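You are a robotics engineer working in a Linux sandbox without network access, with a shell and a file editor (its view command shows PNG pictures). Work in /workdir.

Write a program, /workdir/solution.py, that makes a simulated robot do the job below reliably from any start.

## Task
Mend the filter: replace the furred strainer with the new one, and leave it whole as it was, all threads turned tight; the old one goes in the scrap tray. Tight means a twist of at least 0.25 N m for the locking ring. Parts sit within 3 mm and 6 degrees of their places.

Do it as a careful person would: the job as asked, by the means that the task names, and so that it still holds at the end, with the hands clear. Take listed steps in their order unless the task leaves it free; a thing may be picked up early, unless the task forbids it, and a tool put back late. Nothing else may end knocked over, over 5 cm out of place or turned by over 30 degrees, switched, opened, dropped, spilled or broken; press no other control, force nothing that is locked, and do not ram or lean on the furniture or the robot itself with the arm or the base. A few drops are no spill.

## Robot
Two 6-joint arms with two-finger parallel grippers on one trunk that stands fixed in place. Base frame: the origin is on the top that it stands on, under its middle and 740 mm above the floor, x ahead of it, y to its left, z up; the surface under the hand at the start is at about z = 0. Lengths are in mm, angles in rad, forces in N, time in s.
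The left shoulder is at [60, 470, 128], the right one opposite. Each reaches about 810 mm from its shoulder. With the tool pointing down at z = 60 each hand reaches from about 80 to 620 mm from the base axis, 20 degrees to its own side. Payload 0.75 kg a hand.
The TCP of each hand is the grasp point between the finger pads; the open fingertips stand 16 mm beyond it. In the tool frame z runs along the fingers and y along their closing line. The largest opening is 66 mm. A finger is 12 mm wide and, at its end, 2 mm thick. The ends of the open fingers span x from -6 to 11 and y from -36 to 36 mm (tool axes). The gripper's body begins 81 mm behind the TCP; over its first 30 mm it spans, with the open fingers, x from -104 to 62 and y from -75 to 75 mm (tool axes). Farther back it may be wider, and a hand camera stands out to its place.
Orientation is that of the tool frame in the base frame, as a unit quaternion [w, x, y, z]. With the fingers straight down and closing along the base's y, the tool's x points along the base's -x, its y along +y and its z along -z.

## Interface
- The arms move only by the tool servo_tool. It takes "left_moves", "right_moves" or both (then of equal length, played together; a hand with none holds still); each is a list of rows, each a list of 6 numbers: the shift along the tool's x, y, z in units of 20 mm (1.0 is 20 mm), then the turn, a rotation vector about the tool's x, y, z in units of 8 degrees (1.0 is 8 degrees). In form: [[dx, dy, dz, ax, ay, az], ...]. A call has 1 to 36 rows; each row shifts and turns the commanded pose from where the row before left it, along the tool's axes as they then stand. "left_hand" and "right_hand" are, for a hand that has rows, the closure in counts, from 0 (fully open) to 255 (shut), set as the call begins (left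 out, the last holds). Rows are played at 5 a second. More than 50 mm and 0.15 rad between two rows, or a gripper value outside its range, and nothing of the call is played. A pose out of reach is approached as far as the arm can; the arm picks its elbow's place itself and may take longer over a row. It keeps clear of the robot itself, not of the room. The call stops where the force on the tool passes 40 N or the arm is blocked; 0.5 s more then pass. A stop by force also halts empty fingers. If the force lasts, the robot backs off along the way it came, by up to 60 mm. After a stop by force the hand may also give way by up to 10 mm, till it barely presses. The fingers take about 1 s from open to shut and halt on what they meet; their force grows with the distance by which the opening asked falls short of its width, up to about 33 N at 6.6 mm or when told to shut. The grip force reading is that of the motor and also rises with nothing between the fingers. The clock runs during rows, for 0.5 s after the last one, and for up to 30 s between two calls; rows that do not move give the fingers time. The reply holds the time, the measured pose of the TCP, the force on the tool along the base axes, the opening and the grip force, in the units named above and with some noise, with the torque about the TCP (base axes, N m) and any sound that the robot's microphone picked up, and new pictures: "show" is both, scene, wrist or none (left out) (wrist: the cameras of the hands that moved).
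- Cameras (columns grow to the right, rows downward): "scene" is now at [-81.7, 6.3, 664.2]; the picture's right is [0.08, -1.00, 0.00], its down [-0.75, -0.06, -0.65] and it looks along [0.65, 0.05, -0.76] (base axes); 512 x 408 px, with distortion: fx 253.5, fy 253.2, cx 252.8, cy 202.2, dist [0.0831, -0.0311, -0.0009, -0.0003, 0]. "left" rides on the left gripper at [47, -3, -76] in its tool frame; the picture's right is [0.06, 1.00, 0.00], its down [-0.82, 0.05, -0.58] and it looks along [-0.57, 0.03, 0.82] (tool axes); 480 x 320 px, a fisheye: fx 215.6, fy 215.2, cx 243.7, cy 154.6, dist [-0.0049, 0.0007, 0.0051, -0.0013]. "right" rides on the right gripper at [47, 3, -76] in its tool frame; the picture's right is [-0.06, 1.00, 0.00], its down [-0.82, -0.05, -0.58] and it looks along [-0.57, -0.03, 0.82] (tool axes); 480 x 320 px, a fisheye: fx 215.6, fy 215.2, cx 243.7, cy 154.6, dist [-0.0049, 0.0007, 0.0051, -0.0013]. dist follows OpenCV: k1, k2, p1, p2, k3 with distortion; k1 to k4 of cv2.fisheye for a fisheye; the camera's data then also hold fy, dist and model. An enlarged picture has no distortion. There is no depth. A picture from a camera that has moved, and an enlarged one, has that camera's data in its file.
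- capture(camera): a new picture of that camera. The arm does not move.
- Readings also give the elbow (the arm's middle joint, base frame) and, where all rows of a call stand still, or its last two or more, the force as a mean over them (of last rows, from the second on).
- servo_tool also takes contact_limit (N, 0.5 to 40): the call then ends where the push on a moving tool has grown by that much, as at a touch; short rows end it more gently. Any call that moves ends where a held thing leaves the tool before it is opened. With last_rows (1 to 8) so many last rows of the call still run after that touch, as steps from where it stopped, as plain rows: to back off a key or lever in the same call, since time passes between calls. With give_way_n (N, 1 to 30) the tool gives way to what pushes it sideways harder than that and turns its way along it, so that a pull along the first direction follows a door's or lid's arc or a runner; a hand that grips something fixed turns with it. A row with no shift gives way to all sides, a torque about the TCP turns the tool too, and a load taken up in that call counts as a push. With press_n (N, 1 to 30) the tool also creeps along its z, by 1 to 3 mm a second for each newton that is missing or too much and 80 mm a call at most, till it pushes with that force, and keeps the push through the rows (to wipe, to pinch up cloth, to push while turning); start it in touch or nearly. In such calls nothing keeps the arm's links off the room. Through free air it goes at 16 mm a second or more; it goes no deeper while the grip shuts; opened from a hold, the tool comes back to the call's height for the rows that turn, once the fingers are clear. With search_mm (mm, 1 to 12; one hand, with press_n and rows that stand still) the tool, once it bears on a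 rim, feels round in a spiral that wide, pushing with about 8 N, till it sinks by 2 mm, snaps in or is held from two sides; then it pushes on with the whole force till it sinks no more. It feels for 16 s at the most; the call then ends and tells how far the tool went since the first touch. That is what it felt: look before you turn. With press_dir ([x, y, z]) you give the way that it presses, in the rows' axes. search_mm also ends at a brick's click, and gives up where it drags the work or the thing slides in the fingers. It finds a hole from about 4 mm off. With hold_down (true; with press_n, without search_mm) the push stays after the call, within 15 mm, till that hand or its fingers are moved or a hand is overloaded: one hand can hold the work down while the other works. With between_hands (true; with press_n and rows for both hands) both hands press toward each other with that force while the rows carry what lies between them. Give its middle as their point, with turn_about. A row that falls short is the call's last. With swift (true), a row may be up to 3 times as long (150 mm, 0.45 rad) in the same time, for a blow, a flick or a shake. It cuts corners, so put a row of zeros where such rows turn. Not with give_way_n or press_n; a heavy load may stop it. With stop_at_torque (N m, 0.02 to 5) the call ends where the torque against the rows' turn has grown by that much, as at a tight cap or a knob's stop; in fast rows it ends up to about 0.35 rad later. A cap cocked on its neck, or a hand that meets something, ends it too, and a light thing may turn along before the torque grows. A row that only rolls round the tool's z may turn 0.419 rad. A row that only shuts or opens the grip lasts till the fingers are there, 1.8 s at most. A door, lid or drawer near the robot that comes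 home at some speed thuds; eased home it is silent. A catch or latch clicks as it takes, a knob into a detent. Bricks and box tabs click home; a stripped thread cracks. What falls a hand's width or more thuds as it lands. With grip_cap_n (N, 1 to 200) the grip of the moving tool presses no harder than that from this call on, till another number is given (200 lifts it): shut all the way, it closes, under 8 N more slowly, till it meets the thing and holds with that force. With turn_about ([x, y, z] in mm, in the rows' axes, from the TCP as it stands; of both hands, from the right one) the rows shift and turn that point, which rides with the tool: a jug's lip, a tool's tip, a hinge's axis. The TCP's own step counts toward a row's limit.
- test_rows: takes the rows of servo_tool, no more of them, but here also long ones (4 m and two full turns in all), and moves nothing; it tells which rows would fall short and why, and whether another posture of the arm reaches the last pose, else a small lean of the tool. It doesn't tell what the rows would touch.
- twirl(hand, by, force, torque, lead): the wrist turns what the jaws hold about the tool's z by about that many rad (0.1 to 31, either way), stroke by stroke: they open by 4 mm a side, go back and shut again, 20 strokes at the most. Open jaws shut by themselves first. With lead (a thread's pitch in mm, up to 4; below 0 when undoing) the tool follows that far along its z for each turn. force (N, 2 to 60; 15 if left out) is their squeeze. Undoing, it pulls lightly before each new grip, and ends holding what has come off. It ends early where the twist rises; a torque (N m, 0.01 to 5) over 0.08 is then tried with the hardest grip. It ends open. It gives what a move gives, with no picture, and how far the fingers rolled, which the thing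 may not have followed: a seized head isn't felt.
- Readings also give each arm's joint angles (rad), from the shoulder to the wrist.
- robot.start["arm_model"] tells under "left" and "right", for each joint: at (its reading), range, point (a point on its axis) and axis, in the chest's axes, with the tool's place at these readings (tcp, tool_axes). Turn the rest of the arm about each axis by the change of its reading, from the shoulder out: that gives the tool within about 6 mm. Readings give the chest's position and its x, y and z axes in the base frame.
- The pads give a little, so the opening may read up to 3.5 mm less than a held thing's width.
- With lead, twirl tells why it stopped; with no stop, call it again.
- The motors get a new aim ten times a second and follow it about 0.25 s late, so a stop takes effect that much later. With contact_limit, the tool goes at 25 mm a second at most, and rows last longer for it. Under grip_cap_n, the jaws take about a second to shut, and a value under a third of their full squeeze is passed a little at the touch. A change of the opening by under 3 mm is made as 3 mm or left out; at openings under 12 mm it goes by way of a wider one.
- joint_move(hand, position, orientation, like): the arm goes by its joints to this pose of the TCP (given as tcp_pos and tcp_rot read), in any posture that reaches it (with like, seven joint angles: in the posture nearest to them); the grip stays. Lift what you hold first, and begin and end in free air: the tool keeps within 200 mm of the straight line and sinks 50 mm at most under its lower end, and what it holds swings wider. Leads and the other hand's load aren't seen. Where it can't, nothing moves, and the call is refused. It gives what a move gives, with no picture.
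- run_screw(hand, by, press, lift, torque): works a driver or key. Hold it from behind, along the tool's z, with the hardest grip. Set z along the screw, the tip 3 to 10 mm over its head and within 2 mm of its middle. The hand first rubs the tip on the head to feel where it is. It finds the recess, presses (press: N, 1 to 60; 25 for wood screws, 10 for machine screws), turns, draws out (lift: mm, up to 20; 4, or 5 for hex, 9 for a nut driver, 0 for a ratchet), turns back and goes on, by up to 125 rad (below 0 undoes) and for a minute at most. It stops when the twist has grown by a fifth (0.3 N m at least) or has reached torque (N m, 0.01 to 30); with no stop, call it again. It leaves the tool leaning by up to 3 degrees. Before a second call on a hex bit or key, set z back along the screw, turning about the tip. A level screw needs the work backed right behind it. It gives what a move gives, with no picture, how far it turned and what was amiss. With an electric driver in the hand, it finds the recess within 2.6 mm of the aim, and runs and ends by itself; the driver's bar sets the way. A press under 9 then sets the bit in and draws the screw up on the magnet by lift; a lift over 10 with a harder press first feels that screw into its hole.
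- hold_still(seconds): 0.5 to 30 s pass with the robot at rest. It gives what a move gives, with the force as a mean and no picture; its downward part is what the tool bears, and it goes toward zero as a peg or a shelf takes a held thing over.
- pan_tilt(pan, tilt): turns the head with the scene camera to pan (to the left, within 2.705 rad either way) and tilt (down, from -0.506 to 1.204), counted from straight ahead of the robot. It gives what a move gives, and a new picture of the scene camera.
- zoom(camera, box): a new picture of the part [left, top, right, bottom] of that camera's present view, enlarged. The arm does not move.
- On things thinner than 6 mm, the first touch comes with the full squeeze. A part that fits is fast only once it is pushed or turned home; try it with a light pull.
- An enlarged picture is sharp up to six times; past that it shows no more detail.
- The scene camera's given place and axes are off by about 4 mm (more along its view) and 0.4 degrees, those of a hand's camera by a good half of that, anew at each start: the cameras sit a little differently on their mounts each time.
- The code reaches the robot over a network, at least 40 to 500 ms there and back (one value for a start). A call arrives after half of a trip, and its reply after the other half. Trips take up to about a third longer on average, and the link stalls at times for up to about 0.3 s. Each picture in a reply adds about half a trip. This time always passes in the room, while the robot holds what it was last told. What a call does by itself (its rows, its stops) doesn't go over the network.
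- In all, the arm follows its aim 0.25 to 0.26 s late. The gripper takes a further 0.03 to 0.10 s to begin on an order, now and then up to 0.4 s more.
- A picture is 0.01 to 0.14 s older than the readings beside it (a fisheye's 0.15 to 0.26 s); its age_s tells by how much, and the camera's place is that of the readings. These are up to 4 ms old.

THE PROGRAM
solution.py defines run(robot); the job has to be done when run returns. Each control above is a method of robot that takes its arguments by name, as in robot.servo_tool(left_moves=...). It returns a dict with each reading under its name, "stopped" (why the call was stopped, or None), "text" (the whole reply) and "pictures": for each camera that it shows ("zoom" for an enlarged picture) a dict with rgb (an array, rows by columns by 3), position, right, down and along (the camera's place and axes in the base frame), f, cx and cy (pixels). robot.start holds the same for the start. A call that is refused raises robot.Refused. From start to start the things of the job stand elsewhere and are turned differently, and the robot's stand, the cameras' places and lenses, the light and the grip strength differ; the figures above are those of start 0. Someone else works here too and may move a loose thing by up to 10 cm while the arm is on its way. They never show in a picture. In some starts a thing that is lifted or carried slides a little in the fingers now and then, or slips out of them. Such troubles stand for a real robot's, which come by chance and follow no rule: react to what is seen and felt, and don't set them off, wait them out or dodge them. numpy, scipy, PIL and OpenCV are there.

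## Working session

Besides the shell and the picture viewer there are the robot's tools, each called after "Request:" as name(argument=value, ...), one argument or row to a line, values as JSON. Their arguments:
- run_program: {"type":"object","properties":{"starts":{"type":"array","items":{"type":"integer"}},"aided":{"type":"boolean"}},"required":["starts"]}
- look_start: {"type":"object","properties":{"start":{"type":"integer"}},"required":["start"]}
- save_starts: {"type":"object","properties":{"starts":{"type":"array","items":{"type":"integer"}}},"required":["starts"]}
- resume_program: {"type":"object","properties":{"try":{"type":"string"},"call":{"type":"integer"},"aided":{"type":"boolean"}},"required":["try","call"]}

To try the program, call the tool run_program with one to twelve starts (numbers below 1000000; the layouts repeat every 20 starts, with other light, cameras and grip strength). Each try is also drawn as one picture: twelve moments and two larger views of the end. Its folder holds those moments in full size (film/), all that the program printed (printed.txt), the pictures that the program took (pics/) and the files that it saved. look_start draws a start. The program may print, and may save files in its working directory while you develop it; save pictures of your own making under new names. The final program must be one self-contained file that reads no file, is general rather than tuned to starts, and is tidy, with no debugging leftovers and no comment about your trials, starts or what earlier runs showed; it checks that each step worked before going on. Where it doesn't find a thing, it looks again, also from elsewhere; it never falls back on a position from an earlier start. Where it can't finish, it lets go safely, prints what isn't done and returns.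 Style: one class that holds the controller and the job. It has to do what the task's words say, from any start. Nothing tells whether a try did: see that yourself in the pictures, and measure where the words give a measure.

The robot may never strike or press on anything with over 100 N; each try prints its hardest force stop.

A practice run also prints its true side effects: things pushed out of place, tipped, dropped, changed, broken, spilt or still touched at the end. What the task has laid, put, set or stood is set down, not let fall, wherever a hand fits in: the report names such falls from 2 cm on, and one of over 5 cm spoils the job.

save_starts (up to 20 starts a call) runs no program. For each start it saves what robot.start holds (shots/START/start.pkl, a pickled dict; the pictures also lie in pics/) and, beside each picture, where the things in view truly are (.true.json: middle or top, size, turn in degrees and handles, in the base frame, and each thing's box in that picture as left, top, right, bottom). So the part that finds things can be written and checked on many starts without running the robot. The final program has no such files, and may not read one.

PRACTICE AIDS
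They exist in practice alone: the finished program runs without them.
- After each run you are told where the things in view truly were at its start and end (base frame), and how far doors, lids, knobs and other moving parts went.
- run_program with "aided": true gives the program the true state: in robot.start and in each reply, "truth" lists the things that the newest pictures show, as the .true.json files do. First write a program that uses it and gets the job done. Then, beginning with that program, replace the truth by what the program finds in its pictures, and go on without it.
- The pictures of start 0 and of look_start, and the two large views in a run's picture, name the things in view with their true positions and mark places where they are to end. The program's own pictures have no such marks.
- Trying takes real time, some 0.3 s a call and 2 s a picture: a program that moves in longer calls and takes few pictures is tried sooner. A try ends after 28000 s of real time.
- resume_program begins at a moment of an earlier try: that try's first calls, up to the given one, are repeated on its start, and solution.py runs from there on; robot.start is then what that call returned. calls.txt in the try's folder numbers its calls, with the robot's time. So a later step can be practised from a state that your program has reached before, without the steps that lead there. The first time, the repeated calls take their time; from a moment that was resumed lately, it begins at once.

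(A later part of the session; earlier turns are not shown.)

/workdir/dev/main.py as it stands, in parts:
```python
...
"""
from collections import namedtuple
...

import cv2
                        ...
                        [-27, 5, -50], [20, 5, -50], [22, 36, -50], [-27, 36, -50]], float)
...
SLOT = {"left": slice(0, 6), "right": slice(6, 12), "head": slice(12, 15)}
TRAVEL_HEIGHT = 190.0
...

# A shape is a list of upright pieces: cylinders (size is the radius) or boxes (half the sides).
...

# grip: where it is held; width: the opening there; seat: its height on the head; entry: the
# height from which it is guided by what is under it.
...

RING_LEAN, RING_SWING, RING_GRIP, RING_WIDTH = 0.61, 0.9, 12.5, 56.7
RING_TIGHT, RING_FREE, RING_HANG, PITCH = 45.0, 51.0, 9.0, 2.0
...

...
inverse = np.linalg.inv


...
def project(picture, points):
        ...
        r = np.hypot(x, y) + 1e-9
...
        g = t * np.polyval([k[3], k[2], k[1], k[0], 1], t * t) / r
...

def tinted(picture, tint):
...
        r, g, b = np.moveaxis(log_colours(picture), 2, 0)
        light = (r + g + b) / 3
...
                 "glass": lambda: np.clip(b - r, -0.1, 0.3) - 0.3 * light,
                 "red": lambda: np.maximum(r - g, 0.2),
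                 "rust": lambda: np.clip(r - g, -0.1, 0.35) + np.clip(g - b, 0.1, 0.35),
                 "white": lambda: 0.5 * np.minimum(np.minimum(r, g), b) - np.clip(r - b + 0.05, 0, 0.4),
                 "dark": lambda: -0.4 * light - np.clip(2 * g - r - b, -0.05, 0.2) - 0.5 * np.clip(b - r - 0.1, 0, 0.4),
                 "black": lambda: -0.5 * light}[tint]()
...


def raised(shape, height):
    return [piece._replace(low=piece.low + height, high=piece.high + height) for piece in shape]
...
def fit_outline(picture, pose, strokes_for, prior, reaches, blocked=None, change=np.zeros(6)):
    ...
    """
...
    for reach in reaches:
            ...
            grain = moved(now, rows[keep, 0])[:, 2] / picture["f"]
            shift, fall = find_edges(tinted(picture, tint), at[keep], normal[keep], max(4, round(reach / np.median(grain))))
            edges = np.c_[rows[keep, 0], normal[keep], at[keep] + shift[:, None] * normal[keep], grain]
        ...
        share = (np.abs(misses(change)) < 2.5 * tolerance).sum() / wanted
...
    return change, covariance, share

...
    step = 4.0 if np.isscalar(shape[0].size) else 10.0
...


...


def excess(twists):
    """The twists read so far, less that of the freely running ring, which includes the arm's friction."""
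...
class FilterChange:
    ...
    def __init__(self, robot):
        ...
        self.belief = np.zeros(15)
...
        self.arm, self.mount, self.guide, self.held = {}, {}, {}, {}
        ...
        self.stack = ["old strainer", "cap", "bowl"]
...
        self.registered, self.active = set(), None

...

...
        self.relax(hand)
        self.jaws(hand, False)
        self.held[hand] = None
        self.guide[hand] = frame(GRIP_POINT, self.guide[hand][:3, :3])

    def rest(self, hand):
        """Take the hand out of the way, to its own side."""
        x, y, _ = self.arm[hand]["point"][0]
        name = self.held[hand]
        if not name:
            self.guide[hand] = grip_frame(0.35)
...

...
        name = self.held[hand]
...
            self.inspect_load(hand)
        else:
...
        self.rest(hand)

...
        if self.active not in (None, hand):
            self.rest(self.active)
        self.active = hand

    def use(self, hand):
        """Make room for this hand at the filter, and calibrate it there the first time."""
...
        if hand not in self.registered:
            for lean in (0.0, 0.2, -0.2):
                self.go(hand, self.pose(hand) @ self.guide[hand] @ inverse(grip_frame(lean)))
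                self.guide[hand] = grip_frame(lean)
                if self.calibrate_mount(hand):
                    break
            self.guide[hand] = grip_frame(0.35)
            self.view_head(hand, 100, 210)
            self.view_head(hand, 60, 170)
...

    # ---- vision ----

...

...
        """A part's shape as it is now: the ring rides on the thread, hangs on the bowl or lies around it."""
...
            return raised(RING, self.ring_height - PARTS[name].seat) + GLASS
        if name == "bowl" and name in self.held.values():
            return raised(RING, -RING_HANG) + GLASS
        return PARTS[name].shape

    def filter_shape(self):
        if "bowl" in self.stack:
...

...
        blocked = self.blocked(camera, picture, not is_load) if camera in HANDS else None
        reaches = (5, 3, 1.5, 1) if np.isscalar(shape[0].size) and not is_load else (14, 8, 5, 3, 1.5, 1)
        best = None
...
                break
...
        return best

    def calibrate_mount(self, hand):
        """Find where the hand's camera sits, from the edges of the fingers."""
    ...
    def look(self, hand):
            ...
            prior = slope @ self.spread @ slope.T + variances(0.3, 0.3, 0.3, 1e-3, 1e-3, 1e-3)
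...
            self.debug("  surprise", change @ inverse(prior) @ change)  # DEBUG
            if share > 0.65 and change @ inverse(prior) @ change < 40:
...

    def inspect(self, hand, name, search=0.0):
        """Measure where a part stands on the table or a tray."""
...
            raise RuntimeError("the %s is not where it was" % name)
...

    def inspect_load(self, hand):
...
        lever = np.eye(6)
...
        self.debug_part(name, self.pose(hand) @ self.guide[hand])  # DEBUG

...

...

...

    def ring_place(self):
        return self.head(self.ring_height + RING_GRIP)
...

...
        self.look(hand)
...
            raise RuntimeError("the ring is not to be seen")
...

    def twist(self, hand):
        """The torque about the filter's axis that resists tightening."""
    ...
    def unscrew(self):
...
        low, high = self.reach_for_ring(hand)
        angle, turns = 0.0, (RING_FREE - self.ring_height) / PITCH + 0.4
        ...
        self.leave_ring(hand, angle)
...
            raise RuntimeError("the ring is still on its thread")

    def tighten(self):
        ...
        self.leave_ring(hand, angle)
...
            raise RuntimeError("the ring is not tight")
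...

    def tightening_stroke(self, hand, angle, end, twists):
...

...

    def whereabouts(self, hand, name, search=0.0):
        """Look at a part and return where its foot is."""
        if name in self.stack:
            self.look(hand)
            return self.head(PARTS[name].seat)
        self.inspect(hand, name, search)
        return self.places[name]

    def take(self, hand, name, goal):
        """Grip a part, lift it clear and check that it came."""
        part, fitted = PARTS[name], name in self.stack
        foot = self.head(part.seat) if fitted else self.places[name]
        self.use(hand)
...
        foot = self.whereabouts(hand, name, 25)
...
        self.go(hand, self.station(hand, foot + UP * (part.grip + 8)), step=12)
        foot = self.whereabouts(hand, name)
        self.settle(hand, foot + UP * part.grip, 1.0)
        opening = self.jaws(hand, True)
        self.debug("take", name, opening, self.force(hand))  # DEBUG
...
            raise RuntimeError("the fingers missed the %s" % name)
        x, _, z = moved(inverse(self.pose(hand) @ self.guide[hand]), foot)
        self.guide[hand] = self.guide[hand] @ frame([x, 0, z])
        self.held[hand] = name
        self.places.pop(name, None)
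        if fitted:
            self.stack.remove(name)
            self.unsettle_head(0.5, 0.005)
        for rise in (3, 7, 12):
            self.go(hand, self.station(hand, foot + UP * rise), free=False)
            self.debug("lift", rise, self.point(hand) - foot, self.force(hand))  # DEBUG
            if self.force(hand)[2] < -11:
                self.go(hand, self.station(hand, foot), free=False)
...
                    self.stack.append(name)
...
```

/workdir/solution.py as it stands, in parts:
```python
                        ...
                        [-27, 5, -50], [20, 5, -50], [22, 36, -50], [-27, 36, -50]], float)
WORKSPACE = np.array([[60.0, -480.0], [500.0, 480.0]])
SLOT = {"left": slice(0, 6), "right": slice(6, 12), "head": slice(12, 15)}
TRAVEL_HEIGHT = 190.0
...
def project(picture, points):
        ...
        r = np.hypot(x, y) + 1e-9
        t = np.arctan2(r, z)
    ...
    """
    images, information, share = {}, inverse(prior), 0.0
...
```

```bash
cd /workdir && python3 - <<'E'
s=open('dev/main.py').read()
def sub(a,b,n=1):
    global s
    assert s.count(a)>=1,a
    s=s.replace(a,b) if n==0 else s.replace(a,b,n)
def between(a,b,new):
    global s
    i=s.index(a); j=s.index(b,i) if b else len(s)
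    s=s[:i]+new+s[j:]

sub('''WORKSPACE = np.array([[60.0, -480.0], [500.0, 480.0]])
''','''WORKSPACE, TILE = np.array([[-60.0, -490.0], [500.0, 490.0]]), 140.0
''')
sub('''TRAVEL_HEIGHT = 190.0
''','''TRAVEL_HEIGHT = 190.0
ATTEMPTS = 10
''')
between('# grip: where it is held','RING_LEAN, RING_SWING','''# grip: where it is held; width: the opening there; seat: its height on the head; entry: the
# height from which it is guided by what is under it.
Part = namedtuple("Part", "shape top grip width seat entry")
PARTS = {"bowl": Part(RING + GLASS, 98, 58, 38.7, 54, 152),
         "cap": Part([Piece("blue", 13, 1.3, 13.7)], 15, 13, 24.7, 128, 136),
         "old strainer": Part([Piece("rust", 15, 0, 70), STUB], 78, 50, 28.5, 58, 71),
         "new strainer": Part([Piece("white", 15, 0, 70), STUB], 78, 50, 28.5, 58, 71)}
ORDER = ["new strainer", "cap", "bowl"]

''')
sub('''inverse = np.linalg.inv
''','''Fit = namedtuple("Fit", "pose change covariance share")
inverse = np.linalg.inv
''')
sub("t = np.arctan2(r, z)","t = np.minimum(np.arctan2(r, z), 1.5)")
between('def tinted(picture, tint):','def raised(','''def tinted(picture, tint):
    """An image of two layers: one in which things of that tint stand out, and the brightness."""
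    if tint not in picture:
        r, g, b = np.moveaxis(log_colours(picture), 2, 0)
        light = (r + g + b) / 3
        layer = {"blue": lambda: np.maximum(b - (g + r) / 2, -0.1),
                 "glass": lambda: np.clip(b - r, -0.1, 0.3) - 0.3 * light,
                 "red": lambda: np.maximum(r - g, 0.2),
                 "rust": lambda: np.clip(r - g, -0.1, 0.35) + np.clip(g - b, 0.1, 0.35),
                 "white": lambda: 0.5 * np.minimum(np.minimum(r, g), b) - np.clip(r - b + 0.05, 0, 0.4),
                 "dark": lambda: -0.4 * light - np.clip(2 * g - r - b, -0.05, 0.2) - 0.5 * np.clip(b - r - 0.1, 0, 0.4),
                 "black": lambda: -0.5 * light}[tint]()
        picture[tint] = np.dstack([layer, picture["rgb"].mean(2, np.float32) + 20])
    return picture[tint]


''')
sub("images, information, share = {}, inverse(prior), 0.0","information, share = inverse(prior), 0.0")
sub('''            if tint not in images:
                images[tint] = np.dstack([tinted(picture, tint), picture["rgb"].mean(2, np.float32) + 20])
''','')
sub("find_edges(images[tint], at[keep]","find_edges(tinted(picture, tint), at[keep]")
sub('''    picture.setdefault("marks", []).append((project(picture, moved(nudged(pose, change), found[:, :3])), found[:, 5:7]))  # DEBUG''',
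    '''    picture.setdefault("marks", []).append((project(picture, moved(nudged(pose, change), found[:, :3])), found[:, 5:7], share))  # DEBUG''')
between('def scan(picture','def excess(','''def scan(picture, camera, pose, shape, span):
    """Slide a shape over the table. Returns how well its outline stands out at best, and that pose."""
    step = 4.0 if np.isscalar(shape[0].size) else 10.0
    line = np.arange(-span, span + 1, step)
    shifts, scores = np.stack(np.meshgrid(line, line, 0), -1).reshape(-1, 1, 3), []
    for tint, rows in outline(shape, moved(inverse(pose), camera[:3, 3])):
        inner, outer = (project(picture, moved(inverse(camera), moved(pose, rows[::2, 0] + side * rows[::2, 2]) + shifts))
                        for side in (-step, step))
        if len(rows):
            contrast = (sample(tinted(picture, tint), inner) - sample(tinted(picture, tint), outer))[..., 0]
            scores.append(np.tanh(contrast / 0.15) * (in_view(picture, inner) & in_view(picture, outer)))
    score = np.concatenate(scores, 1).mean(1)
    return score.max(), frame(shifts[score.argmax(), 0]) @ pose


''')
sub('''        self.ring_height = RING_TIGHT
        self.places, self.spots, self.user = {}, {}, {}
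''','''        self.ring_height, self.tight = RING_TIGHT, False
        self.places, self.table = {}, None
''')
between('    def rest(self, hand):','    # ---- vision ----','''    def release(self, hand):
        self.relax(hand)
        self.jaws(hand, False)
        self.held[hand] = None
        self.guide[hand] = frame(GRIP_POINT, self.guide[hand][:3, :3])

    def rest(self, hand):
        """Take the hand out of the way, to its own side."""
        x, y, _ = self.arm[hand]["point"][0]
        name = self.held[hand]
        if not name:
            self.guide[hand] = grip_frame(0.35)
        height = carrying_height(name) if name else TRAVEL_HEIGHT
        self.travel(hand, np.array([x + 256, y - 45 * np.sign(y), height if name else 240]), height)

    def withdraw(self, hand):
        """Leave off whatever the hand was doing; it keeps a part that it still holds."""
        name = self.held[hand]
        if name and abs(self.jaws(hand, True) - PARTS[name].width) < 4:
            self.inspect_load(hand)
        else:
            self.release(hand)
        self.rest(hand)

    def make_room(self, hand):
        if self.active not in (None, hand):
            self.rest(self.active)
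        self.active = hand

    def use(self, hand):
        """Make room for this hand at the filter, and calibrate it there the first time."""
        self.make_room(hand)
        if hand not in self.registered:
            for lean in (0.0, 0.2, -0.2):
                self.go(hand, self.pose(hand) @ self.guide[hand] @ inverse(grip_frame(lean)))
                self.guide[hand] = grip_frame(lean)
                if self.calibrate_mount(hand):
                    break
            self.guide[hand] = grip_frame(0.35)
            self.view_head(hand, 100, 210)
            self.view_head(hand, 60, 170)
            self.registered.add(hand)

''')
sub('''def excess(twists):''','''def carrying_height(name):
    return max(PARTS[name].entry + 20, 120)


def excess(twists):''')
between('    def sight(self, camera','    def calibrate_mount','''    def sight(self, camera, guesses, shape, prior, search=0.0, is_load=False):
        """Fit a shape that is expected at one of these poses, or within the search from it."""
        eye = self.camera(camera)
        hull = hull_points([piece for piece in shape if piece.tint], search + 4)
        picture = self.enlarge(camera, np.concatenate([moved(inverse(eye) @ guess, hull) for guess in guesses]))
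        blocked = self.blocked(camera, picture, not is_load) if camera in HANDS else None
        reaches = (5, 3, 1.5, 1) if np.isscalar(shape[0].size) and not is_load else (14, 8, 5, 3, 1.5, 1)
        best = None
        for guess, span in product(guesses, (0, search) if search else (0,)):
            start = gap(np.eye(4), inverse(guess) @ scan(picture, eye, guess, shape, span)[1])
            change, covariance, share = fit_outline(picture, inverse(eye) @ guess, partial(outline, shape), prior, reaches, blocked, start)
            if best is None or share > best.share + 0.05:
                best = Fit(nudged(guess, change), change, covariance, share)
            if best.share > 0.8:
                break
        self.debug_fit(camera, shape, best, picture)  # DEBUG
        return best

''')
sub('''from collections import namedtuple
''','''from collections import namedtuple
from functools import partial
from itertools import product
''')
sub('''            change, covariance, share = self.sight(hand, head, shape, prior, search)
''','''            _, change, covariance, share = self.sight(hand, [head], shape, prior, search)
''')
between('    def inspect(self, hand, name','    def ring_place','''    def inspect(self, hand, name, search=0.0):
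        """Measure where a part stands on the table or a tray."""
        guess = frame(np.r_[self.places[name][:2], 2])
        fit = self.sight(hand, [guess], self.shape(name), variances(15, 15, 4, 0.01, 0.01, 1e-3), search)
        if fit.share < 0.55:
            raise RuntimeError("the %s is not where it was" % name)
        self.places[name] = fit.pose[:3, 3]
        self.debug_part(name, fit.pose)  # DEBUG

    def inspect_load(self, hand):
        """Measure how the part sits in the fingers: it may have slid down or swung between them."""
        name, tool = self.held[hand], self.pose(hand)
        hold = moved(inverse(self.guide[hand]), GRIP_POINT)
        guesses = [tool @ self.guide[hand] @ frame(hold, turn([0, swing, 0])) @ frame(-hold - UP * slide)
                   for swing in (0, -0.25, 0.25) for slide in np.arange(0, max(PARTS[name].top - hold[2], 0) + 6, 8)]
        lever = np.eye(6)
        lever[0, 4], lever[1, 3] = -hold[2], hold[2]
        fit = self.sight(hand, guesses, self.shape(name), lever @ variances(1.5, 0.5, 3, 0.02, 0.06, 1e-3) @ lever.T, is_load=True)
        if fit.share > 0.5:
            self.guide[hand] = inverse(tool) @ fit.pose
        self.debug_part(name, self.pose(hand) @ self.guide[hand])  # DEBUG

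    def is_seated(self, camera, name, head):
        """Whether the part is seen to sit squarely in its place on the head."""
        fit = self.sight(camera, [head @ frame(UP * PARTS[name].seat)], self.shape(name, True), variances(1, 1, 4, 0.03, 0.03, 1e-3))
        self.debug_part(name, fit.pose)  # DEBUG
        return fit.share > 0.55 and abs(fit.change[2]) < 4 and np.linalg.norm(fit.change[3:]) < 0.1

    def overview(self, camera):
        return self.call("capture", camera=camera)["pictures"][camera]

    def find(self, camera, shape):
        """Search all that the camera sees of the table. Returns the thing's pose, or None."""
        picture, eye = self.overview(camera), self.camera(camera)
        yaws = [0.0] if np.isscalar(shape[0].size) else np.arange(0, np.pi, 0.2)
        tiles = product(*(np.arange(low + TILE / 2, high, TILE) for low, high in WORKSPACE.T), yaws)
        found = [scan(picture, eye, frame([x, y, 0], turn(UP * yaw)), shape, TILE / 2) for x, y, yaw in tiles]
        for _, guess in sorted(found, key=lambda hit: -hit[0])[:3]:
            fit = self.sight(camera, [guess], shape, variances(15, 15, 4, 0.007, 0.007, 0.2))
            if fit.share > 0.6:
                return fit.pose
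        return None

    def locate(self, name, shape):
        """Find a thing with the scene camera or, failing that, with a hand's camera from above."""
        pose = self.find("scene", shape)
        for hand, x in product(HANDS, (150, 280)):
            if pose is None and not self.held[hand]:
                self.make_room(hand)
                self.guide[hand] = grip_frame(0.1)
                self.travel(hand, np.array([x, 0.55 * self.arm[hand]["point"][0, 1], 240]))
                pose = self.find(hand, shape)
                self.rest(hand)
        if pose is None:
            raise RuntimeError("the %s is not to be seen" % name)
        self.debug_part(name, pose)  # DEBUG
        return pose

    def free_spot(self, hand):
        """A place on the bare table where the hand can stand a part, and later fetch the others."""
        cells = np.stack(np.meshgrid(*(np.arange(low, high + 60, 5.0) for low, high in WORKSPACE.T)), -1)
        pixels = project(self.table, moved(inverse(self.camera("scene")), np.dstack([cells, cells[..., 0] * 0])))
        colours = cv2.blur(sample(log_colours(self.table), pixels), (3, 3))
        colours -= np.median(colours, axis=(0, 1))
        light = colours.mean(2, keepdims=True)
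        bare = (np.abs(colours - light).max(2) < 0.05) & (np.abs(light[..., 0]) < 0.6) & in_view(self.table, pixels)
        room = 5 * cv2.distanceTransform(np.pad(bare, 1).astype(np.uint8), cv2.DIST_L2, 5)[1:-1, 1:-1]
        way, reach = unit(self.outward(hand, cells)), np.linalg.norm(self.outward(hand, cells), axis=2)
        apart = np.min([np.linalg.norm(cells - place[:2] + shift, axis=2) for place in (self.head(), *self.places.values())
                        for shift in (0, -50 * way, 50 * unit(self.outward(hand, place)))], axis=0)
        from_mast = np.linalg.norm(cells - np.maximum((cells * way).sum(2, keepdims=True), 0) * way, axis=2)
        margin = np.min([room - 45, apart - 115, from_mast - 130, reach - 260, 540 - reach, 440 - cells[..., 0], cells[..., 0] - 30], axis=0)
        score = np.minimum(margin, 30) - 0.03 * np.linalg.norm(cells - self.head()[:2], axis=2)
        best = np.unravel_index(score.argmax(), score.shape)
        self.debug("spot", hand, cells[best], margin[best], picture=dict(rgb=np.dstack([bare * 120, (margin > 0) * 255, (score > score.max() - .01) * 255]).astype(np.uint8)))  # DEBUG
        if room[best] < 35:
            raise RuntimeError("there is no room on the table")
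        return np.r_[cells[best], 0]

    # ---- the ring ----

''')
between('    def shape(self, name):','    def filter_shape','''    def shape(self, name, fitted=False):
        """A part's shape as it is now: the ring rides on the thread, hangs on the bowl or lies around it."""
        if name == "bowl" and fitted:
            return raised(RING, self.ring_height - PARTS[name].seat) + GLASS
        if name == "bowl" and name in self.held.values():
            return raised(RING, -RING_HANG) + GLASS
        return PARTS[name].shape

''')
between('    def ring_pose(self, hand):','    def twist(','''    def measure_ring(self, hand):
        """The height at which the ring is seen."""
        self.look(hand)
        fit = self.sight(hand, [frame(self.head(self.ring_height))], RING, variances(0.7, 0.7, 4, 0.02, 0.02, 1e-3))
        self.debug_part("ring", fit.pose)  # DEBUG
        if fit.share < 0.4:
            raise RuntimeError("the ring is not to be seen")
        return fit.pose[2, 3]

''')
sub('''        hand = self.user["bowl"]
''','''        hand = self.nearest_hand(self.head())
''',0)
sub('''        self.ring_height = min(self.ring_pose(hand)[2, 3], RING_FREE)
        if self.ring_height < RING_FREE - 2:
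            raise RuntimeError("the ring is still on its thread")
        self.ring_height = RING_FREE
''','''        height = self.measure_ring(hand)
        if height < RING_FREE - 3:
            self.ring_height = max(height, RING_TIGHT)
            raise RuntimeError("the ring is still on its thread")
''')
sub('''        self.ring_height = self.ring_pose(hand)[2, 3]
        if np.mean(excess(twists)[-2:]) < TWIST_ENOUGH or self.ring_height > RING_TIGHT + 2:
            raise RuntimeError("the ring is not tight")
''','''        if self.measure_ring(hand) > RING_TIGHT + 3:
            self.unscrew()
            raise RuntimeError("the ring does not go down its thread")
        if np.mean(excess(twists)[-2:]) < TWIST_ENOUGH:
            raise RuntimeError("the ring is not tight")
        self.tight = True
''')
between('    def whereabouts(self',None,'''    # ---- the parts ----

    def whereabouts(self, hand, name, search=0.0):
        """Look at a part and return where its foot is."""
        if name in self.stack:
            self.look(hand)
            return self.head(PARTS[name].seat)
        self.inspect(hand, name, search)
        return self.places[name]

    def take(self, hand, name, goal):
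        """Grip a part, lift it clear and check that it came."""
        part, fitted = PARTS[name], name in self.stack
        foot = self.head(part.seat) if fitted else self.places[name]
        self.use(hand)
        self.guide[hand] = grip_frame(self.lean_for(hand, max(TRAVEL_HEIGHT, carrying_height(name) + part.grip), foot, goal))
        self.travel(hand, foot + UP * (part.top + 25) - 20 * np.r_[unit(self.outward(hand, foot)), 0])
        foot = self.whereabouts(hand, name, 25)
        self.go(hand, self.station(hand, foot + UP * (part.top + 18)))
        self.go(hand, self.station(hand, foot + UP * (part.grip + 8)), step=12)
        foot = self.whereabouts(hand, name)
        self.settle(hand, foot + UP * part.grip, 1.0)
        opening = self.jaws(hand, True)
        self.debug("take", name, opening, self.force(hand))  # DEBUG
        if abs(opening - part.width) > 2:
            raise RuntimeError("the fingers missed the %s" % name)
        x, _, z = moved(inverse(self.pose(hand) @ self.guide[hand]), foot)
        self.guide[hand] = self.guide[hand] @ frame([x, 0, z])
        self.held[hand] = name
        self.places.pop(name, None)
        if fitted:
            self.stack.remove(name)
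            self.unsettle_head(0.5, 0.005)
        for rise in (3, 7, 12):
            self.go(hand, self.station(hand, foot + UP * rise), free=False)
            self.debug("lift", rise, self.point(hand) - foot, self.force(hand))  # DEBUG
            if self.force(hand)[2] < -11:
                self.go(hand, self.station(hand, foot), free=False)
                self.release(hand)
                if fitted and name == "bowl":
                    self.stack.append(name)
                    self.ring_height = RING_FREE - 1.5
                raise RuntimeError("the %s is stuck" % name)
        self.go(hand, self.station(hand, np.r_[foot[:2], carrying_height(name)]), step=12)
        self.check_load(hand)

    def check_load(self, hand):
        name = self.held[hand]
        if abs(self.reading[hand + "_opening"] - PARTS[name].width) > 4:
            raise RuntimeError("the %s has slipped out" % name)
        self.inspect_load(hand)

    def carry(self, hand, place):
        """Bring the held part over the place, checking just short of it that it still hangs clear."""
        height = carrying_height(self.held[hand])
        back = (self.point(hand) - place)[:2]
        for stop in [place[:2] + 75 * unit(back)] * int(np.linalg.norm(back) > 90) + [place[:2]]:
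            self.travel(hand, np.r_[stop, height], height)
            self.check_load(hand)

    def let_go(self, hand):
        """Open the fingers round the standing part and draw them up past its top."""
        top, foot = PARTS[self.held[hand]].top, self.point(hand)
        self.release(hand)
        self.go(hand, self.station(hand, foot + UP * (top + 22)), step=12)
        return foot

    def set_down(self, hand, place):
        name = self.held[hand]
        self.carry(hand, place)
        self.go(hand, self.station(hand, place + UP * 45))
        self.check_load(hand)
        self.go(hand, self.station(hand, place + UP * 18), step=8)
        self.go(hand, self.station(hand, place + UP * 9), step=5)
        if self.lower(hand, place - UP * 12) > place[2] + 8:
            raise RuntimeError("something is under the %s" % name)
        self.places[name] = self.let_go(hand)
        self.inspect(hand, name, 12)

    def put_away(self, hand):
        """Stand the held part on the table, or the old strainer in the scrap tray."""
        self.make_room(hand)
        if self.held[hand] != "old strainer":
            return self.set_down(hand, self.free_spot(hand))
        self.carry(hand, self.places["scrap tray"])
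        tray = self.find("scene", SCRAP_TRAY)
        if tray is not None:
            self.places["scrap tray"] = np.r_[tray[:2, 3], 4]
        self.set_down(hand, self.places["scrap tray"])

    def remove(self, name):
        """Take a part off the filter, or from where it should not be, and put it away."""
        place = self.places.get(name, self.head())
        goal = self.places["scrap tray"] if name == "old strainer" else place
        hand = self.nearest_hand(place, goal)
        self.take(hand, name, goal)
        self.put_away(hand)

    def install(self, name):
        """Fetch a part and lower it onto the filter."""
        hand, part = self.nearest_hand(self.head(), self.places[name]), PARTS[name]
        self.take(hand, name, self.head())
        outward = np.r_[unit(self.outward(hand, self.head())), 0]
        for shift in (0, 0, -1.5, 1.5):
            self.carry(hand, self.head())
            self.travel(hand, self.head(part.entry + 22), 0)
            self.look(hand)
            self.check_load(hand)
            seat = self.head(part.seat) + shift * outward
            self.go(hand, self.station(hand, np.r_[seat[:2], part.entry + 12]), step=6)
            self.settle(hand, np.r_[seat[:2], part.entry + 6], 1.0)
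            if self.lower(hand, seat - UP * 8) < part.seat + 4:
                break
        else:
            raise RuntimeError("the %s does not go on" % name)
        self.let_go(hand)
        self.stack.append(name)
        self.unsettle_head(0.5, 0.005)
        self.look(hand)
        if not self.is_seated(hand, name, frame(self.head())):
            raise RuntimeError("the %s is not seated" % name)

    # ---- the job ----

    def take_stock(self):
        """Draw the hands back and find everything that is not in them."""
        for hand in sorted(HANDS, key=lambda hand: hand != self.active):
            self.withdraw(hand)
        self.active = None
        self.lens["scene"] = self.table = self.call("pan_tilt", pan=0.0, tilt=1.0)["pictures"]["scene"]
        head = self.locate("filter", PLATE)
        self.belief[SLOT["head"]] = *head[:2, 3], np.arctan2(head[1, 0], head[0, 0])
        self.unsettle_head(7, 0.012)
        free = [name for name in PARTS if name not in self.held.values()]
        if self.ring_height == RING_FREE:
            seated = [name for name in free[::-1] if self.is_seated("scene", name, head)]
            self.stack = self.stack[:2] + ["bowl"] if "bowl" in seated else seated
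        self.places = {"scrap tray": np.r_[self.locate("scrap tray", SCRAP_TRAY)[:2, 3], 4]}
        for name in free:
            if name not in self.stack:
                self.places[name] = np.r_[self.locate(name, self.shape(name))[:2, 3], 2]

    def is_scrapped(self):
        return "old strainer" in self.places and np.linalg.norm(self.places["old strainer"] - self.places["scrap tray"]) < 60

    def undone(self):
        """What is left of the job."""
        left = [] if self.is_scrapped() else ["put the old strainer in the scrap tray"]
        left += ["fit the " + name for i, name in enumerate(ORDER) if self.stack[:i + 1] != ORDER[:i + 1]]
        return left + ([] if self.tight else ["tighten the ring"])

    def work(self):
        """Carry the job on from the state that it is in."""
        for hand in HANDS:
            if self.held[hand]:
                self.put_away(hand)
        while self.stack != ORDER[:len(self.stack)]:
            if self.ring_height < RING_FREE:
                self.unscrew()
            self.remove(self.stack[-1])
        if not self.is_scrapped():
            self.remove("old strainer")
        for name in ORDER[len(self.stack):]:
            self.install(name)
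        if not self.tight:
            self.tighten()

    def give_up(self):
        """Set down what is held and take the hands clear."""
        for hand, action in product(HANDS, (self.withdraw, self.put_away, self.withdraw)):
            if self.held[hand] or action == self.withdraw:
                try:
                    action(hand)
                except (RuntimeError, self.robot.Refused) as trouble:
                    print("Trouble: %s." % trouble)
        print("Not done: %s." % (", ".join(self.undone()) or "the last check"))

    def run(self):
        for _ in range(ATTEMPTS):
            try:
                self.take_stock()
                if not self.undone():
                    return print("The filter is mended.")
                self.work()
            except (RuntimeError, self.robot.Refused) as trouble:
                print("Trouble: %s." % trouble)
        self.give_up()


def run(robot):
    FilterChange(robot).run()
''')
sub("self.spread = variances(*[0.03, 0.03, 0.03, 0.04, 0.04, 0.04] * 2, 7, 7, 0.012)","self.spread = variances(*[0.03, 0.03, 0.03, 0.04, 0.04, 0.04] * 2, 0, 0, 0)")
open('dev/main.py','w').write(s)
E
cat > dev/dbg2.py <<'E'

import pickle, os, time, traceback, builtins
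np.set_printoptions(precision=2, suppress=True, linewidth=200)
TN = {'filter': 'inlet filter head', 'bowl': 'filter bowl', 'cap': 'centring cap', 'old strainer': 'furred strainer', 'ring': 'locking ring'}
LOG = open('log.txt', 'w')
def log(*a): builtins.print(*a, file=LOG, flush=True)
def print(*a): log(*a); builtins.print(*a, flush=True)
PKEYS = ('rgb', 'position', 'right', 'down', 'along', 'f', 'cx', 'cy', 'fy', 'dist', 'model')
class D(FilterChange):
    ncall = 0; npic = 0; ncheck = 0; truth = {}; skip_stock = False
    def debug(self, *a, picture=None):
        tag = ''
        if picture is not None:
            I = cv2.resize(picture['rgb'][:, :, ::-1], None, fx=1.5, fy=1.5, interpolation=cv2.INTER_CUBIC)
            for m, t, _ in sorted(picture.get('marks', []), key=lambda m: -m[2])[:1]:
                for q in t: cv2.circle(I, tuple(int(x) for x in (q * 1.5 + .25).round()), 2, (0, 255, 0), -1)
                for q in m: cv2.circle(I, tuple(int(x) for x in (q * 1.5 + .25).round()), 1, (0, 0, 255), -1)
            os.makedirs('dbg', exist_ok=True); self.npic += 1
            tag = 'dbg/%03d_%d.jpg' % (self.ncall, self.npic); cv2.imwrite(tag, I, [1, 88])
        log('[%d]' % self.ncall, *[round(float(x), 2) if isinstance(x, (float, np.floating)) else x for x in a], tag)
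    def debug_fit(self, camera, shape, fit, picture):
        k = [1, 1, 1, 57, 57, 57]
        self.debug('sight', camera, shape[0].tint, fit.change * k, np.sqrt(np.diag(fit.covariance)) * k, fit.share, 'n', len(picture.get('marks', [])), picture=picture)
    def sight(self, camera, guesses, shape, prior, *a, **k):
        keep = dict(camera=camera, pose=guesses[0], guesses=guesses, cam=self.camera(camera), shape=[tuple(p) for p in shape], prior=prior, a=a, k=k)
        r = super().sight(camera, guesses, shape, prior, *a, **k)
        pic = {x: v for x, v in self.lastzoom.items() if x in PKEYS}
        os.makedirs('sights', exist_ok=True)
        pickle.dump(dict(keep, picture=pic, result=tuple(r)[1:], truth=dict(self.truth), blocked=np.packbits(self.blocked(camera, pic, not k.get('is_load'))) if camera in HANDS else None), open('sights/%03d.pkl' % self.ncall, 'wb'))
        return r
    def inspect_load(self, hand):
        g = self.guide[hand]; super().inspect_load(hand); d = gap(g, self.guide[hand])
        hold = moved(inverse(self.guide[hand]), GRIP_POINT); log('      hold', hold)
        if np.linalg.norm(d[:3]) > 6: print('[%d] load %s moved' % (self.ncall, self.held[hand]), d * [1, 1, 1, 57, 57, 57], 'hold', hold)
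    def debug_head(self, hand):
        t = self.truth.get(TN['filter'])
        e = (self.head()[:2] - t['centre'][:2], round((np.degrees(self.belief[-1]) - t['yaw'] + 90) % 180 - 90, 1)) if t else ''
        log('      head', self.head()[:2], 'yaw %.1f' % np.degrees(self.belief[-1]), 'err', *e, 'off', self.belief[SLOT[hand]] * 1e3)
    def debug_part(self, name, pose):
        t = self.truth.get(TN.get(name, name)); e = ()
        if t:
            h = t['size'][2] / 2; e = ('err', moved(pose, UP * h) - t['centre'], 'true tilt', t['tilt'])
        log('      part', name, pose[:3, 3], 'tilt', np.degrees(pose[:2, 2]), *e)
    def debug_stroke(self, hand):
        t = self.truth.get(TN['ring']); u = self.truth.get(TN['filter'])
        log('[%d] stroke' % self.ncall, 'ring %.1f' % self.ring_height, 'p', self.point(hand) - self.ring_place(), 'F', self.force(hand), 'tw %.2f' % self.twist(hand), self.reading[hand + '_opening'],
              *(('T ring', t['yaw'], t['foot_top_z'][0], 'head', u['centre'][:2], u['yaw']) if t and u else ()))
    def call(self, name, **k):
        r = super().call(name, **k); self.ncall += 1
        if name == 'zoom': self.lastzoom = r['pictures']['zoom']
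        for t in r.get('truth') or []: self.truth[t['name']] = t
        if r.get('stopped'): print('[%d] STOPPED' % self.ncall, name, r['stopped'])
        extra = [l for l in r['text'].split('\n') if l and not l.startswith(('clock', 'left', 'right', 'chest', 'head pan', 'taken')) and 'f, cx and cy' not in l]
        if extra: print('[%d] TEXT' % self.ncall, name, str(extra)[:150])
        return r
    def checkpoint(self, label):
        name = 'c%d' % self.ncheck; self.ncheck += 1
        pickle.dump({k: v for k, v in self.__dict__.items() if k not in ('robot', 'lastzoom')}, open(name + '.pkl', 'wb'))
        log('CHECKPOINT', name, 'call', self.ncall, 'clock', self.reading.get('clock'), 'real %.0f' % (time.time() - T0), '=====', label)
        if LAST and label == LAST: raise SystemExit
    @classmethod
    def restore(cls, robot, path):
        s = cls.__new__(cls); s.__dict__.update(pickle.load(open('/workdir/runs/' + path + '.pkl', 'rb'))); s.robot = robot
        s.skip_stock = True
        return s
    @classmethod
    def fresh(cls, robot):
        s = cls(robot); s.truth = {t['name']: t for t in robot.start.get('truth', [])}
        return s
    def take_stock(self):
        if self.skip_stock: self.skip_stock = False; return
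        self.checkpoint('stock'); super().take_stock(); log('STOCK', self.stack, self.places, self.held)
    def unscrew(self): self.checkpoint('unscrew'); super().unscrew()
    def remove(self, name): self.checkpoint('remove ' + name); super().remove(name)
    def install(self, name): self.checkpoint('install ' + name); super().install(name)
    def tighten(self): self.checkpoint('tighten'); super().tighten()
    def tightening_stroke(self, hand, angle, end, twists):
        r = super().tightening_stroke(hand, angle, end, twists)
        if at_stop(twists): print('last twists', np.array(twists[-4:]), 'excess', excess(twists)[-2:])
        return r
T0 = time.time()
def run(robot):
    d = D.restore(robot, FROM) if FROM else D.fresh(robot)
    try: d.run()
    except SystemExit: pass
E
cat > dev/build.sh <<'E'
#!/bin/bash
# build.sh [RUN/cN|-] ["label of the checkpoint to stop at"]   dev build ;  build.sh final
cd /workdir
if [ "$1" = final ]; then grep -v '# DEBUG$' dev/main.py > solution.py; exit; fi
F=None; [ -n "$1" ] && [ "$1" != - ] && F="'$1'"
{ cat dev/main.py; echo "FROM = $F; LAST = '$2'"; cat dev/dbg2.py; } > solution.py
E
python3 -c "import sys; sys.path.insert(0,'dev'); import main"; python3 -m pyflakes dev/main.py 2>&1 | head; cat runs/027_start14/pics/008_scene.json; ls runs/*/pics/008_scene.png | wc -l
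```

```text
python3.13: No module named pyflakes
{"position": [-89.7, -0.1, 653.7], "right": [-0.001, -1.0, 0.0], "down": [-0.8417, 0.0009, -0.5399], "along": [0.5399, -0.0005, -0.8417], "f": 236.1, "cx": 252.8, "cy": 202.2, "fy": 235.8, "dist": [0.0831, -0.0311, -0.0009, -0.0003, 0], "model": "radial", "age_s": 0.04}8
```

```bash
cd /workdir && cat > dev/t_find.py <<'E'
import sys, json, time; sys.path.insert(0,'/workdir/dev')
from off import *
def pic(f):
    p=json.load(open(f[:-4]+'.json')); p['rgb']=cv2.imread(f)[:,:,::-1].copy(); return p
class F(FilterChange):
    def __init__(s): pass
    def debug(s,*a,picture=None): s.last=(a,picture)
out=[]
for r in sorted(glob.glob('runs/025_start*')+glob.glob('runs/027_start*')):
    fs=sorted(glob.glob(r+'/pics/0*_scene.png'))
    p=pic(fs[1]); eye=camera_pose(p)
    T=pickle.load(open(sorted(glob.glob(r+'/sights/*.pkl'))[0],'rb'))['truth']
    line=r[5:]; t0=time.time()
    for name,shape in (('inlet filter head',PLATE),('scrap tray',SCRAP_TRAY),('new strainer',PARTS['new strainer'].shape)):
        yaws = [0.0] if np.isscalar(shape[0].size) else np.arange(0, np.pi, 0.2)
        tiles = product(*(np.arange(low + TILE / 2, high, TILE) for low, high in WORKSPACE.T), yaws)
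        found = sorted([scan(p, eye, frame([x, y, 0], turn(UP * yaw)), shape, TILE / 2) for x, y, yaw in tiles],key=lambda h:-h[0])
        d=[np.linalg.norm(g[:2,3]-T[name]['centre'][:2]) for _,g in found]
        other=[s for (s,_),e in zip(found,d) if e>40][0]
        line+=' | %.0f %.2f/%.2f'%(d[0],found[0][0],other)
    line+=' %.1fs'%(time.time()-t0)
    s=F(); s.lens={'scene':p}; s.table=p; s.belief=np.zeros(15); s.belief[12:14]=T['inlet filter head']['centre'][:2]
    s.arm={h:dict(point=np.array([[60,y,0.]])) for h,y in zip(HANDS,(470,-470))}
    s.places={k:np.array(T[k]['centre']) for k in ('scrap tray','new strainer')}
    h=s.nearest_hand(s.head())
    for n in ('bowl','cap'):
        s.places[n]=s.free_spot(h); line+=' %s %s m%.0f'%(n,s.places[n][:2],s.last[0][3])
    print(line,h,flush=True)
    I=p['rgb'][120:340,60:450,::-1].copy()
    for n,c in (('bowl',(0,0,255)),('cap',(255,0,0))):
        q=project(p,moved(inverse(eye),s.places[n]))-[60,120]; cv2.circle(I,tuple(int(v) for v in q),6,c,-1)
    out.append(I)
cv2.imwrite('/tmp/m.png',np.vstack([np.hstack(out[i:i+4]) for i in range(0,24,4)]))
E
python3 dev/t_find.py
```

```text
025_start1 | 5 0.93/0.53 | 10 1.00/0.42 | 10 0.86/0.52 1.5s bowl [220. -10.] m31 cap [115. 155.] m30 left
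025_start10 | 8 0.85/0.33 | 4 1.00/0.46 | 9 0.96/0.65 1.5s bowl [  75. -145.] m32 cap [ 415. -115.] m23 right
025_start11 | 18 0.78/0.53 | 11 1.00/0.44 | 15 0.79/0.55 1.5s bowl [195.  20.] m31 cap [ 85. 180.] m31 left
025_start12 | 7 0.87/0.40 | 8 1.00/0.39 | 13 0.89/0.67 1.5s bowl [ 365. -100.] m32 cap [  75. -160.] m30 right
025_start13 | 5 0.90/0.42 | 3 1.00/0.43 | 13 0.96/0.58 1.6s bowl [165.  55.] m32 cap [ 50. 190.] m19 left
025_start2 | 4 0.76/0.40 | 4 1.00/0.44 | 5 0.93/0.58 1.5s bowl [ 90. 135.] m32 cap [165. -35.] m22 left
025_start3 | 7 0.88/0.42 | 11 1.00/0.41 | 13 0.90/0.56 1.6s bowl [250.   0.] m31 cap [145. 165.] m30 left
025_start4 | 4 0.83/0.52 | 11 1.00/0.42 | 6 0.81/0.73 1.7s bowl [185. -10.] m30 cap [100. 165.] m31 left
025_start5 | 10 0.88/0.39 | 6 1.00/0.48 | 10 0.93/0.60 1.6s bowl [  80. -140.] m31 cap [ 350. -420.] m30 right
025_start7 | 14 0.79/0.43 | 9 1.00/0.45 | 9 0.95/0.63 1.7s bowl [ 125. -115.] m30 cap [ 250. -245.] m31 right
025_start8 | 7 0.90/0.41 | 8 1.00/0.42 | 3 0.93/0.61 1.5s bowl [325. -45.] m32 cap [ 400. -420.] m30 right
025_start9 | 17 0.80/0.39 | 11 1.00/0.41 | 11 0.79/0.58 1.6s bowl [ 60. 175.] m30 cap [380.  90.] m31 left
027_start10 | 8 0.85/0.33 | 4 1.00/0.46 | 9 0.96/0.62 1.6s bowl [  75. -145.] m32 cap [ 415. -115.] m23 right
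027_start14 | 9 0.91/0.44 | 3 1.00/0.44 | 8 0.89/0.54 1.6s bowl [ 105. -125.] m33 cap [430. -90.] m7 right
027_start15 | 4 0.77/0.38 | 4 1.00/0.47 | 10 0.85/0.66 1.8s bowl [375.  85.] m30 cap [ 70. 150.] m31 left
027_start16 | 3 0.78/0.41 | 3 1.00/0.44 | 5 0.88/0.56 1.7s bowl [ 95. 135.] m31 cap [425.  95.] m15 left
027_start17 | 11 0.77/0.42 | 10 1.00/0.47 | 4 0.88/0.55 1.6s bowl [375. 110.] m30 cap [ 60. 150.] m30 left
027_start18 | 8 0.92/0.45 | 5 1.00/0.44 | 15 0.89/0.55 1.5s bowl [225.  -5.] m31 cap [125. 165.] m31 left
027_start19 | 8 0.87/0.45 | 6 1.00/0.42 | 11 0.95/0.62 1.5s bowl [250.  10.] m31 cap [135. 165.] m30 left
027_start20 | 4 0.77/0.51 | 4 1.00/0.43 | 9 0.90/0.58 1.5s bowl [145. -80.] m30 cap [ 340. -390.] m30 right
027_start21 | 5 0.92/0.53 | 6 1.00/0.41 | 6 0.94/0.56 1.5s bowl [220. -10.] m31 cap [115. 155.] m30 left
027_start22 | 9 0.75/0.42 | 6 1.00/0.44 | 5 0.92/0.62 1.5s bowl [ 90. 135.] m32 cap [350. 470.] m30 left
027_start23 | 11 0.87/0.42 | 11 1.00/0.20 | 16 0.96/0.56 1.6s bowl [255.   0.] m31 cap [145. 160.] m31 left
027_start24 | 8 0.84/0.51 | 3 1.00/0.43 | 3 0.95/0.72 1.5s bowl [185. -10.] m30 cap [100. 165.] m31 left
```

View /tmp/m.png

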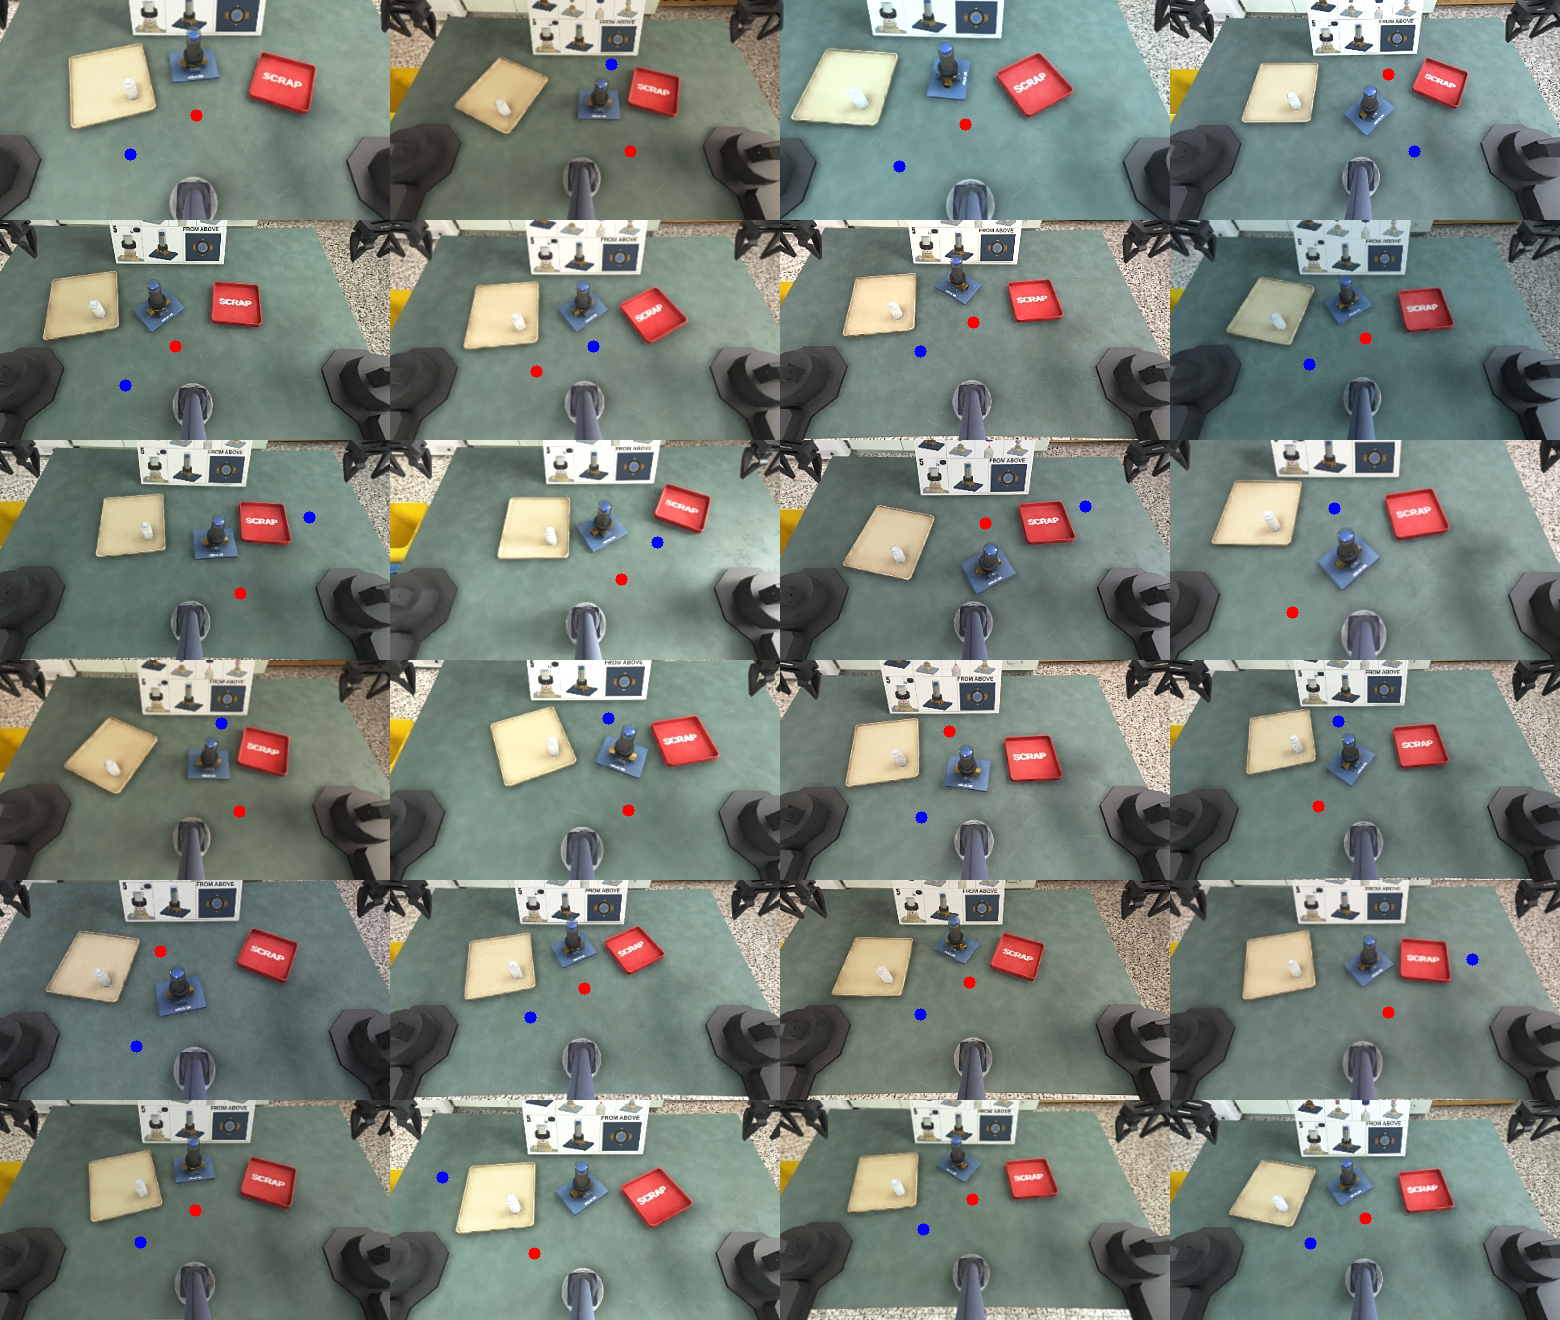

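```bash
cd /workdir && sed -i 's/540 - reach, 440 - cells/540 - reach, 415 - cells/; s/score = np.minimum(margin, 30)/score = np.minimum(margin, 18)/' dev/main.py && python3 dev/t_find.py | sed 's/|.*s bowl/ bowl/' | tr '\n' ';' && cat > dev/t_sight.py <<'E'
import sys; sys.path.insert(0,'/workdir/dev')
from off import *
class F(FilterChange):
    def __init__(s,d): s.d=d
    def camera(s,n): return s.d['cam']
    def enlarge(s,*a): return s.d['picture']
    def blocked(s,*a): return s.d['blocked']
    def debug_fit(s,*a): pass
rng=np.random.default_rng(0)
bad=n=0
for f in sorted(glob.glob('runs/025_start*/sights/*.pkl')):
    d=load(f)
    if d['camera']=='scene' or not d['a'] or not d['a'][0]: continue
    search=d['a'][0]; ref=nudged(d['pose'],d['result'][0])
    r=F(d).sight(d['camera'],[d['pose']],d['shape'],d['prior'],search)
    e=np.linalg.norm(r.pose[:2,3]-ref[:2,3]); n+=1
    if e>1 or r.share<0.7: print(f[5:],d['shape'][0].tint,search,'old %.2f new %.2f'%(d['result'][2],r.share),'diff %.1f'%e)
    if np.isscalar(d['shape'][0].size):
        g=frame(np.r_[rng.uniform(-.8,.8,2)*search,0])@frame(np.r_[r.pose[:2,3],2])
        q=F(d).sight(d['camera'],[g],d['shape'],d['prior'],search)
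        e=np.linalg.norm(q.pose[:2,3]-r.pose[:2,3])
        if e>2: print('   perturbed',f[5:],d['shape'][0].tint,'share %.2f/%.2f diff %.1f'%(q.share,r.share,e))
print(n)
E
python3 dev/t_sight.py
```

```text
025_start1  bowl [235. -15.] m19 cap [135. 140.] m19 left;025_start10  bowl [  85. -130.] m18 cap [ 400. -115.] m12 right;025_start11  bowl [205.  30.] m19 cap [145. 205.] m18 left;025_start12  bowl [ 325. -105.] m18 cap [  75. -140.] m19 right;025_start13  bowl [180.  55.] m18 cap [ 65. 190.] m18 left;025_start2  bowl [170. -35.] m19 cap [400.  85.] m15 left;025_start3  bowl [260.  10.] m19 cap [155. 160.] m19 left;025_start4  bowl [195.   0.] m18 cap [115. 165.] m19 left;025_start5  bowl [  90. -120.] m20 cap [ 335. -410.] m20 right;025_start7  bowl [150. -40.] m19 cap [ 380. -180.] m19 right;025_start8  bowl [310. -40.] m18 cap [  50. -190.] m20 right;025_start9  bowl [ 55. 140.] m20 cap [365.  95.] m20 left;027_start10  bowl [  85. -130.] m18 cap [ 400. -115.] m12 right;027_start14  bowl [150. -70.] m19 cap [  40. -195.] m10 right;027_start15  bowl [355.  90.] m19 cap [ 75. 135.] m19 left;027_start16  bowl [100. 110.] m19 cap [335. 485.] m15 left;027_start17  bowl [355. 115.] m18 cap [ 70. 140.] m18 left;027_start18  bowl [245. -15.] m21 cap [150. 140.] m18 left;027_start19  bowl [265.  10.] m19 cap [160. 160.] m18 left;027_start20  bowl [165. -15.] m19 cap [ 165. -200.] m22 right;027_start21  bowl [235. -15.] m19 cap [135. 140.] m19 left;027_start22  bowl [170. -40.] m18 cap [395. 100.] m16 left;027_start23  bowl [270.   0.] m20 cap [165. 150.] m19 left;027_start24  bowl [195.   0.] m18 cap [115. 165.] m19 left;025_start10/sights/255.pkl blue 40 old 0.55 new 0.55 diff 0.0
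025_start10/sights/264.pkl blue 40 old 0.64 new 0.64 diff 0.0
025_start10/sights/273.pkl blue 40 old 0.64 new 0.64 diff 0.0
025_start3/sights/219.pkl rust 12 old 0.84 new 1.00 diff 1.6
025_start9/sights/257.pkl dark 25 old 0.49 new 0.79 diff 9.5
95
```

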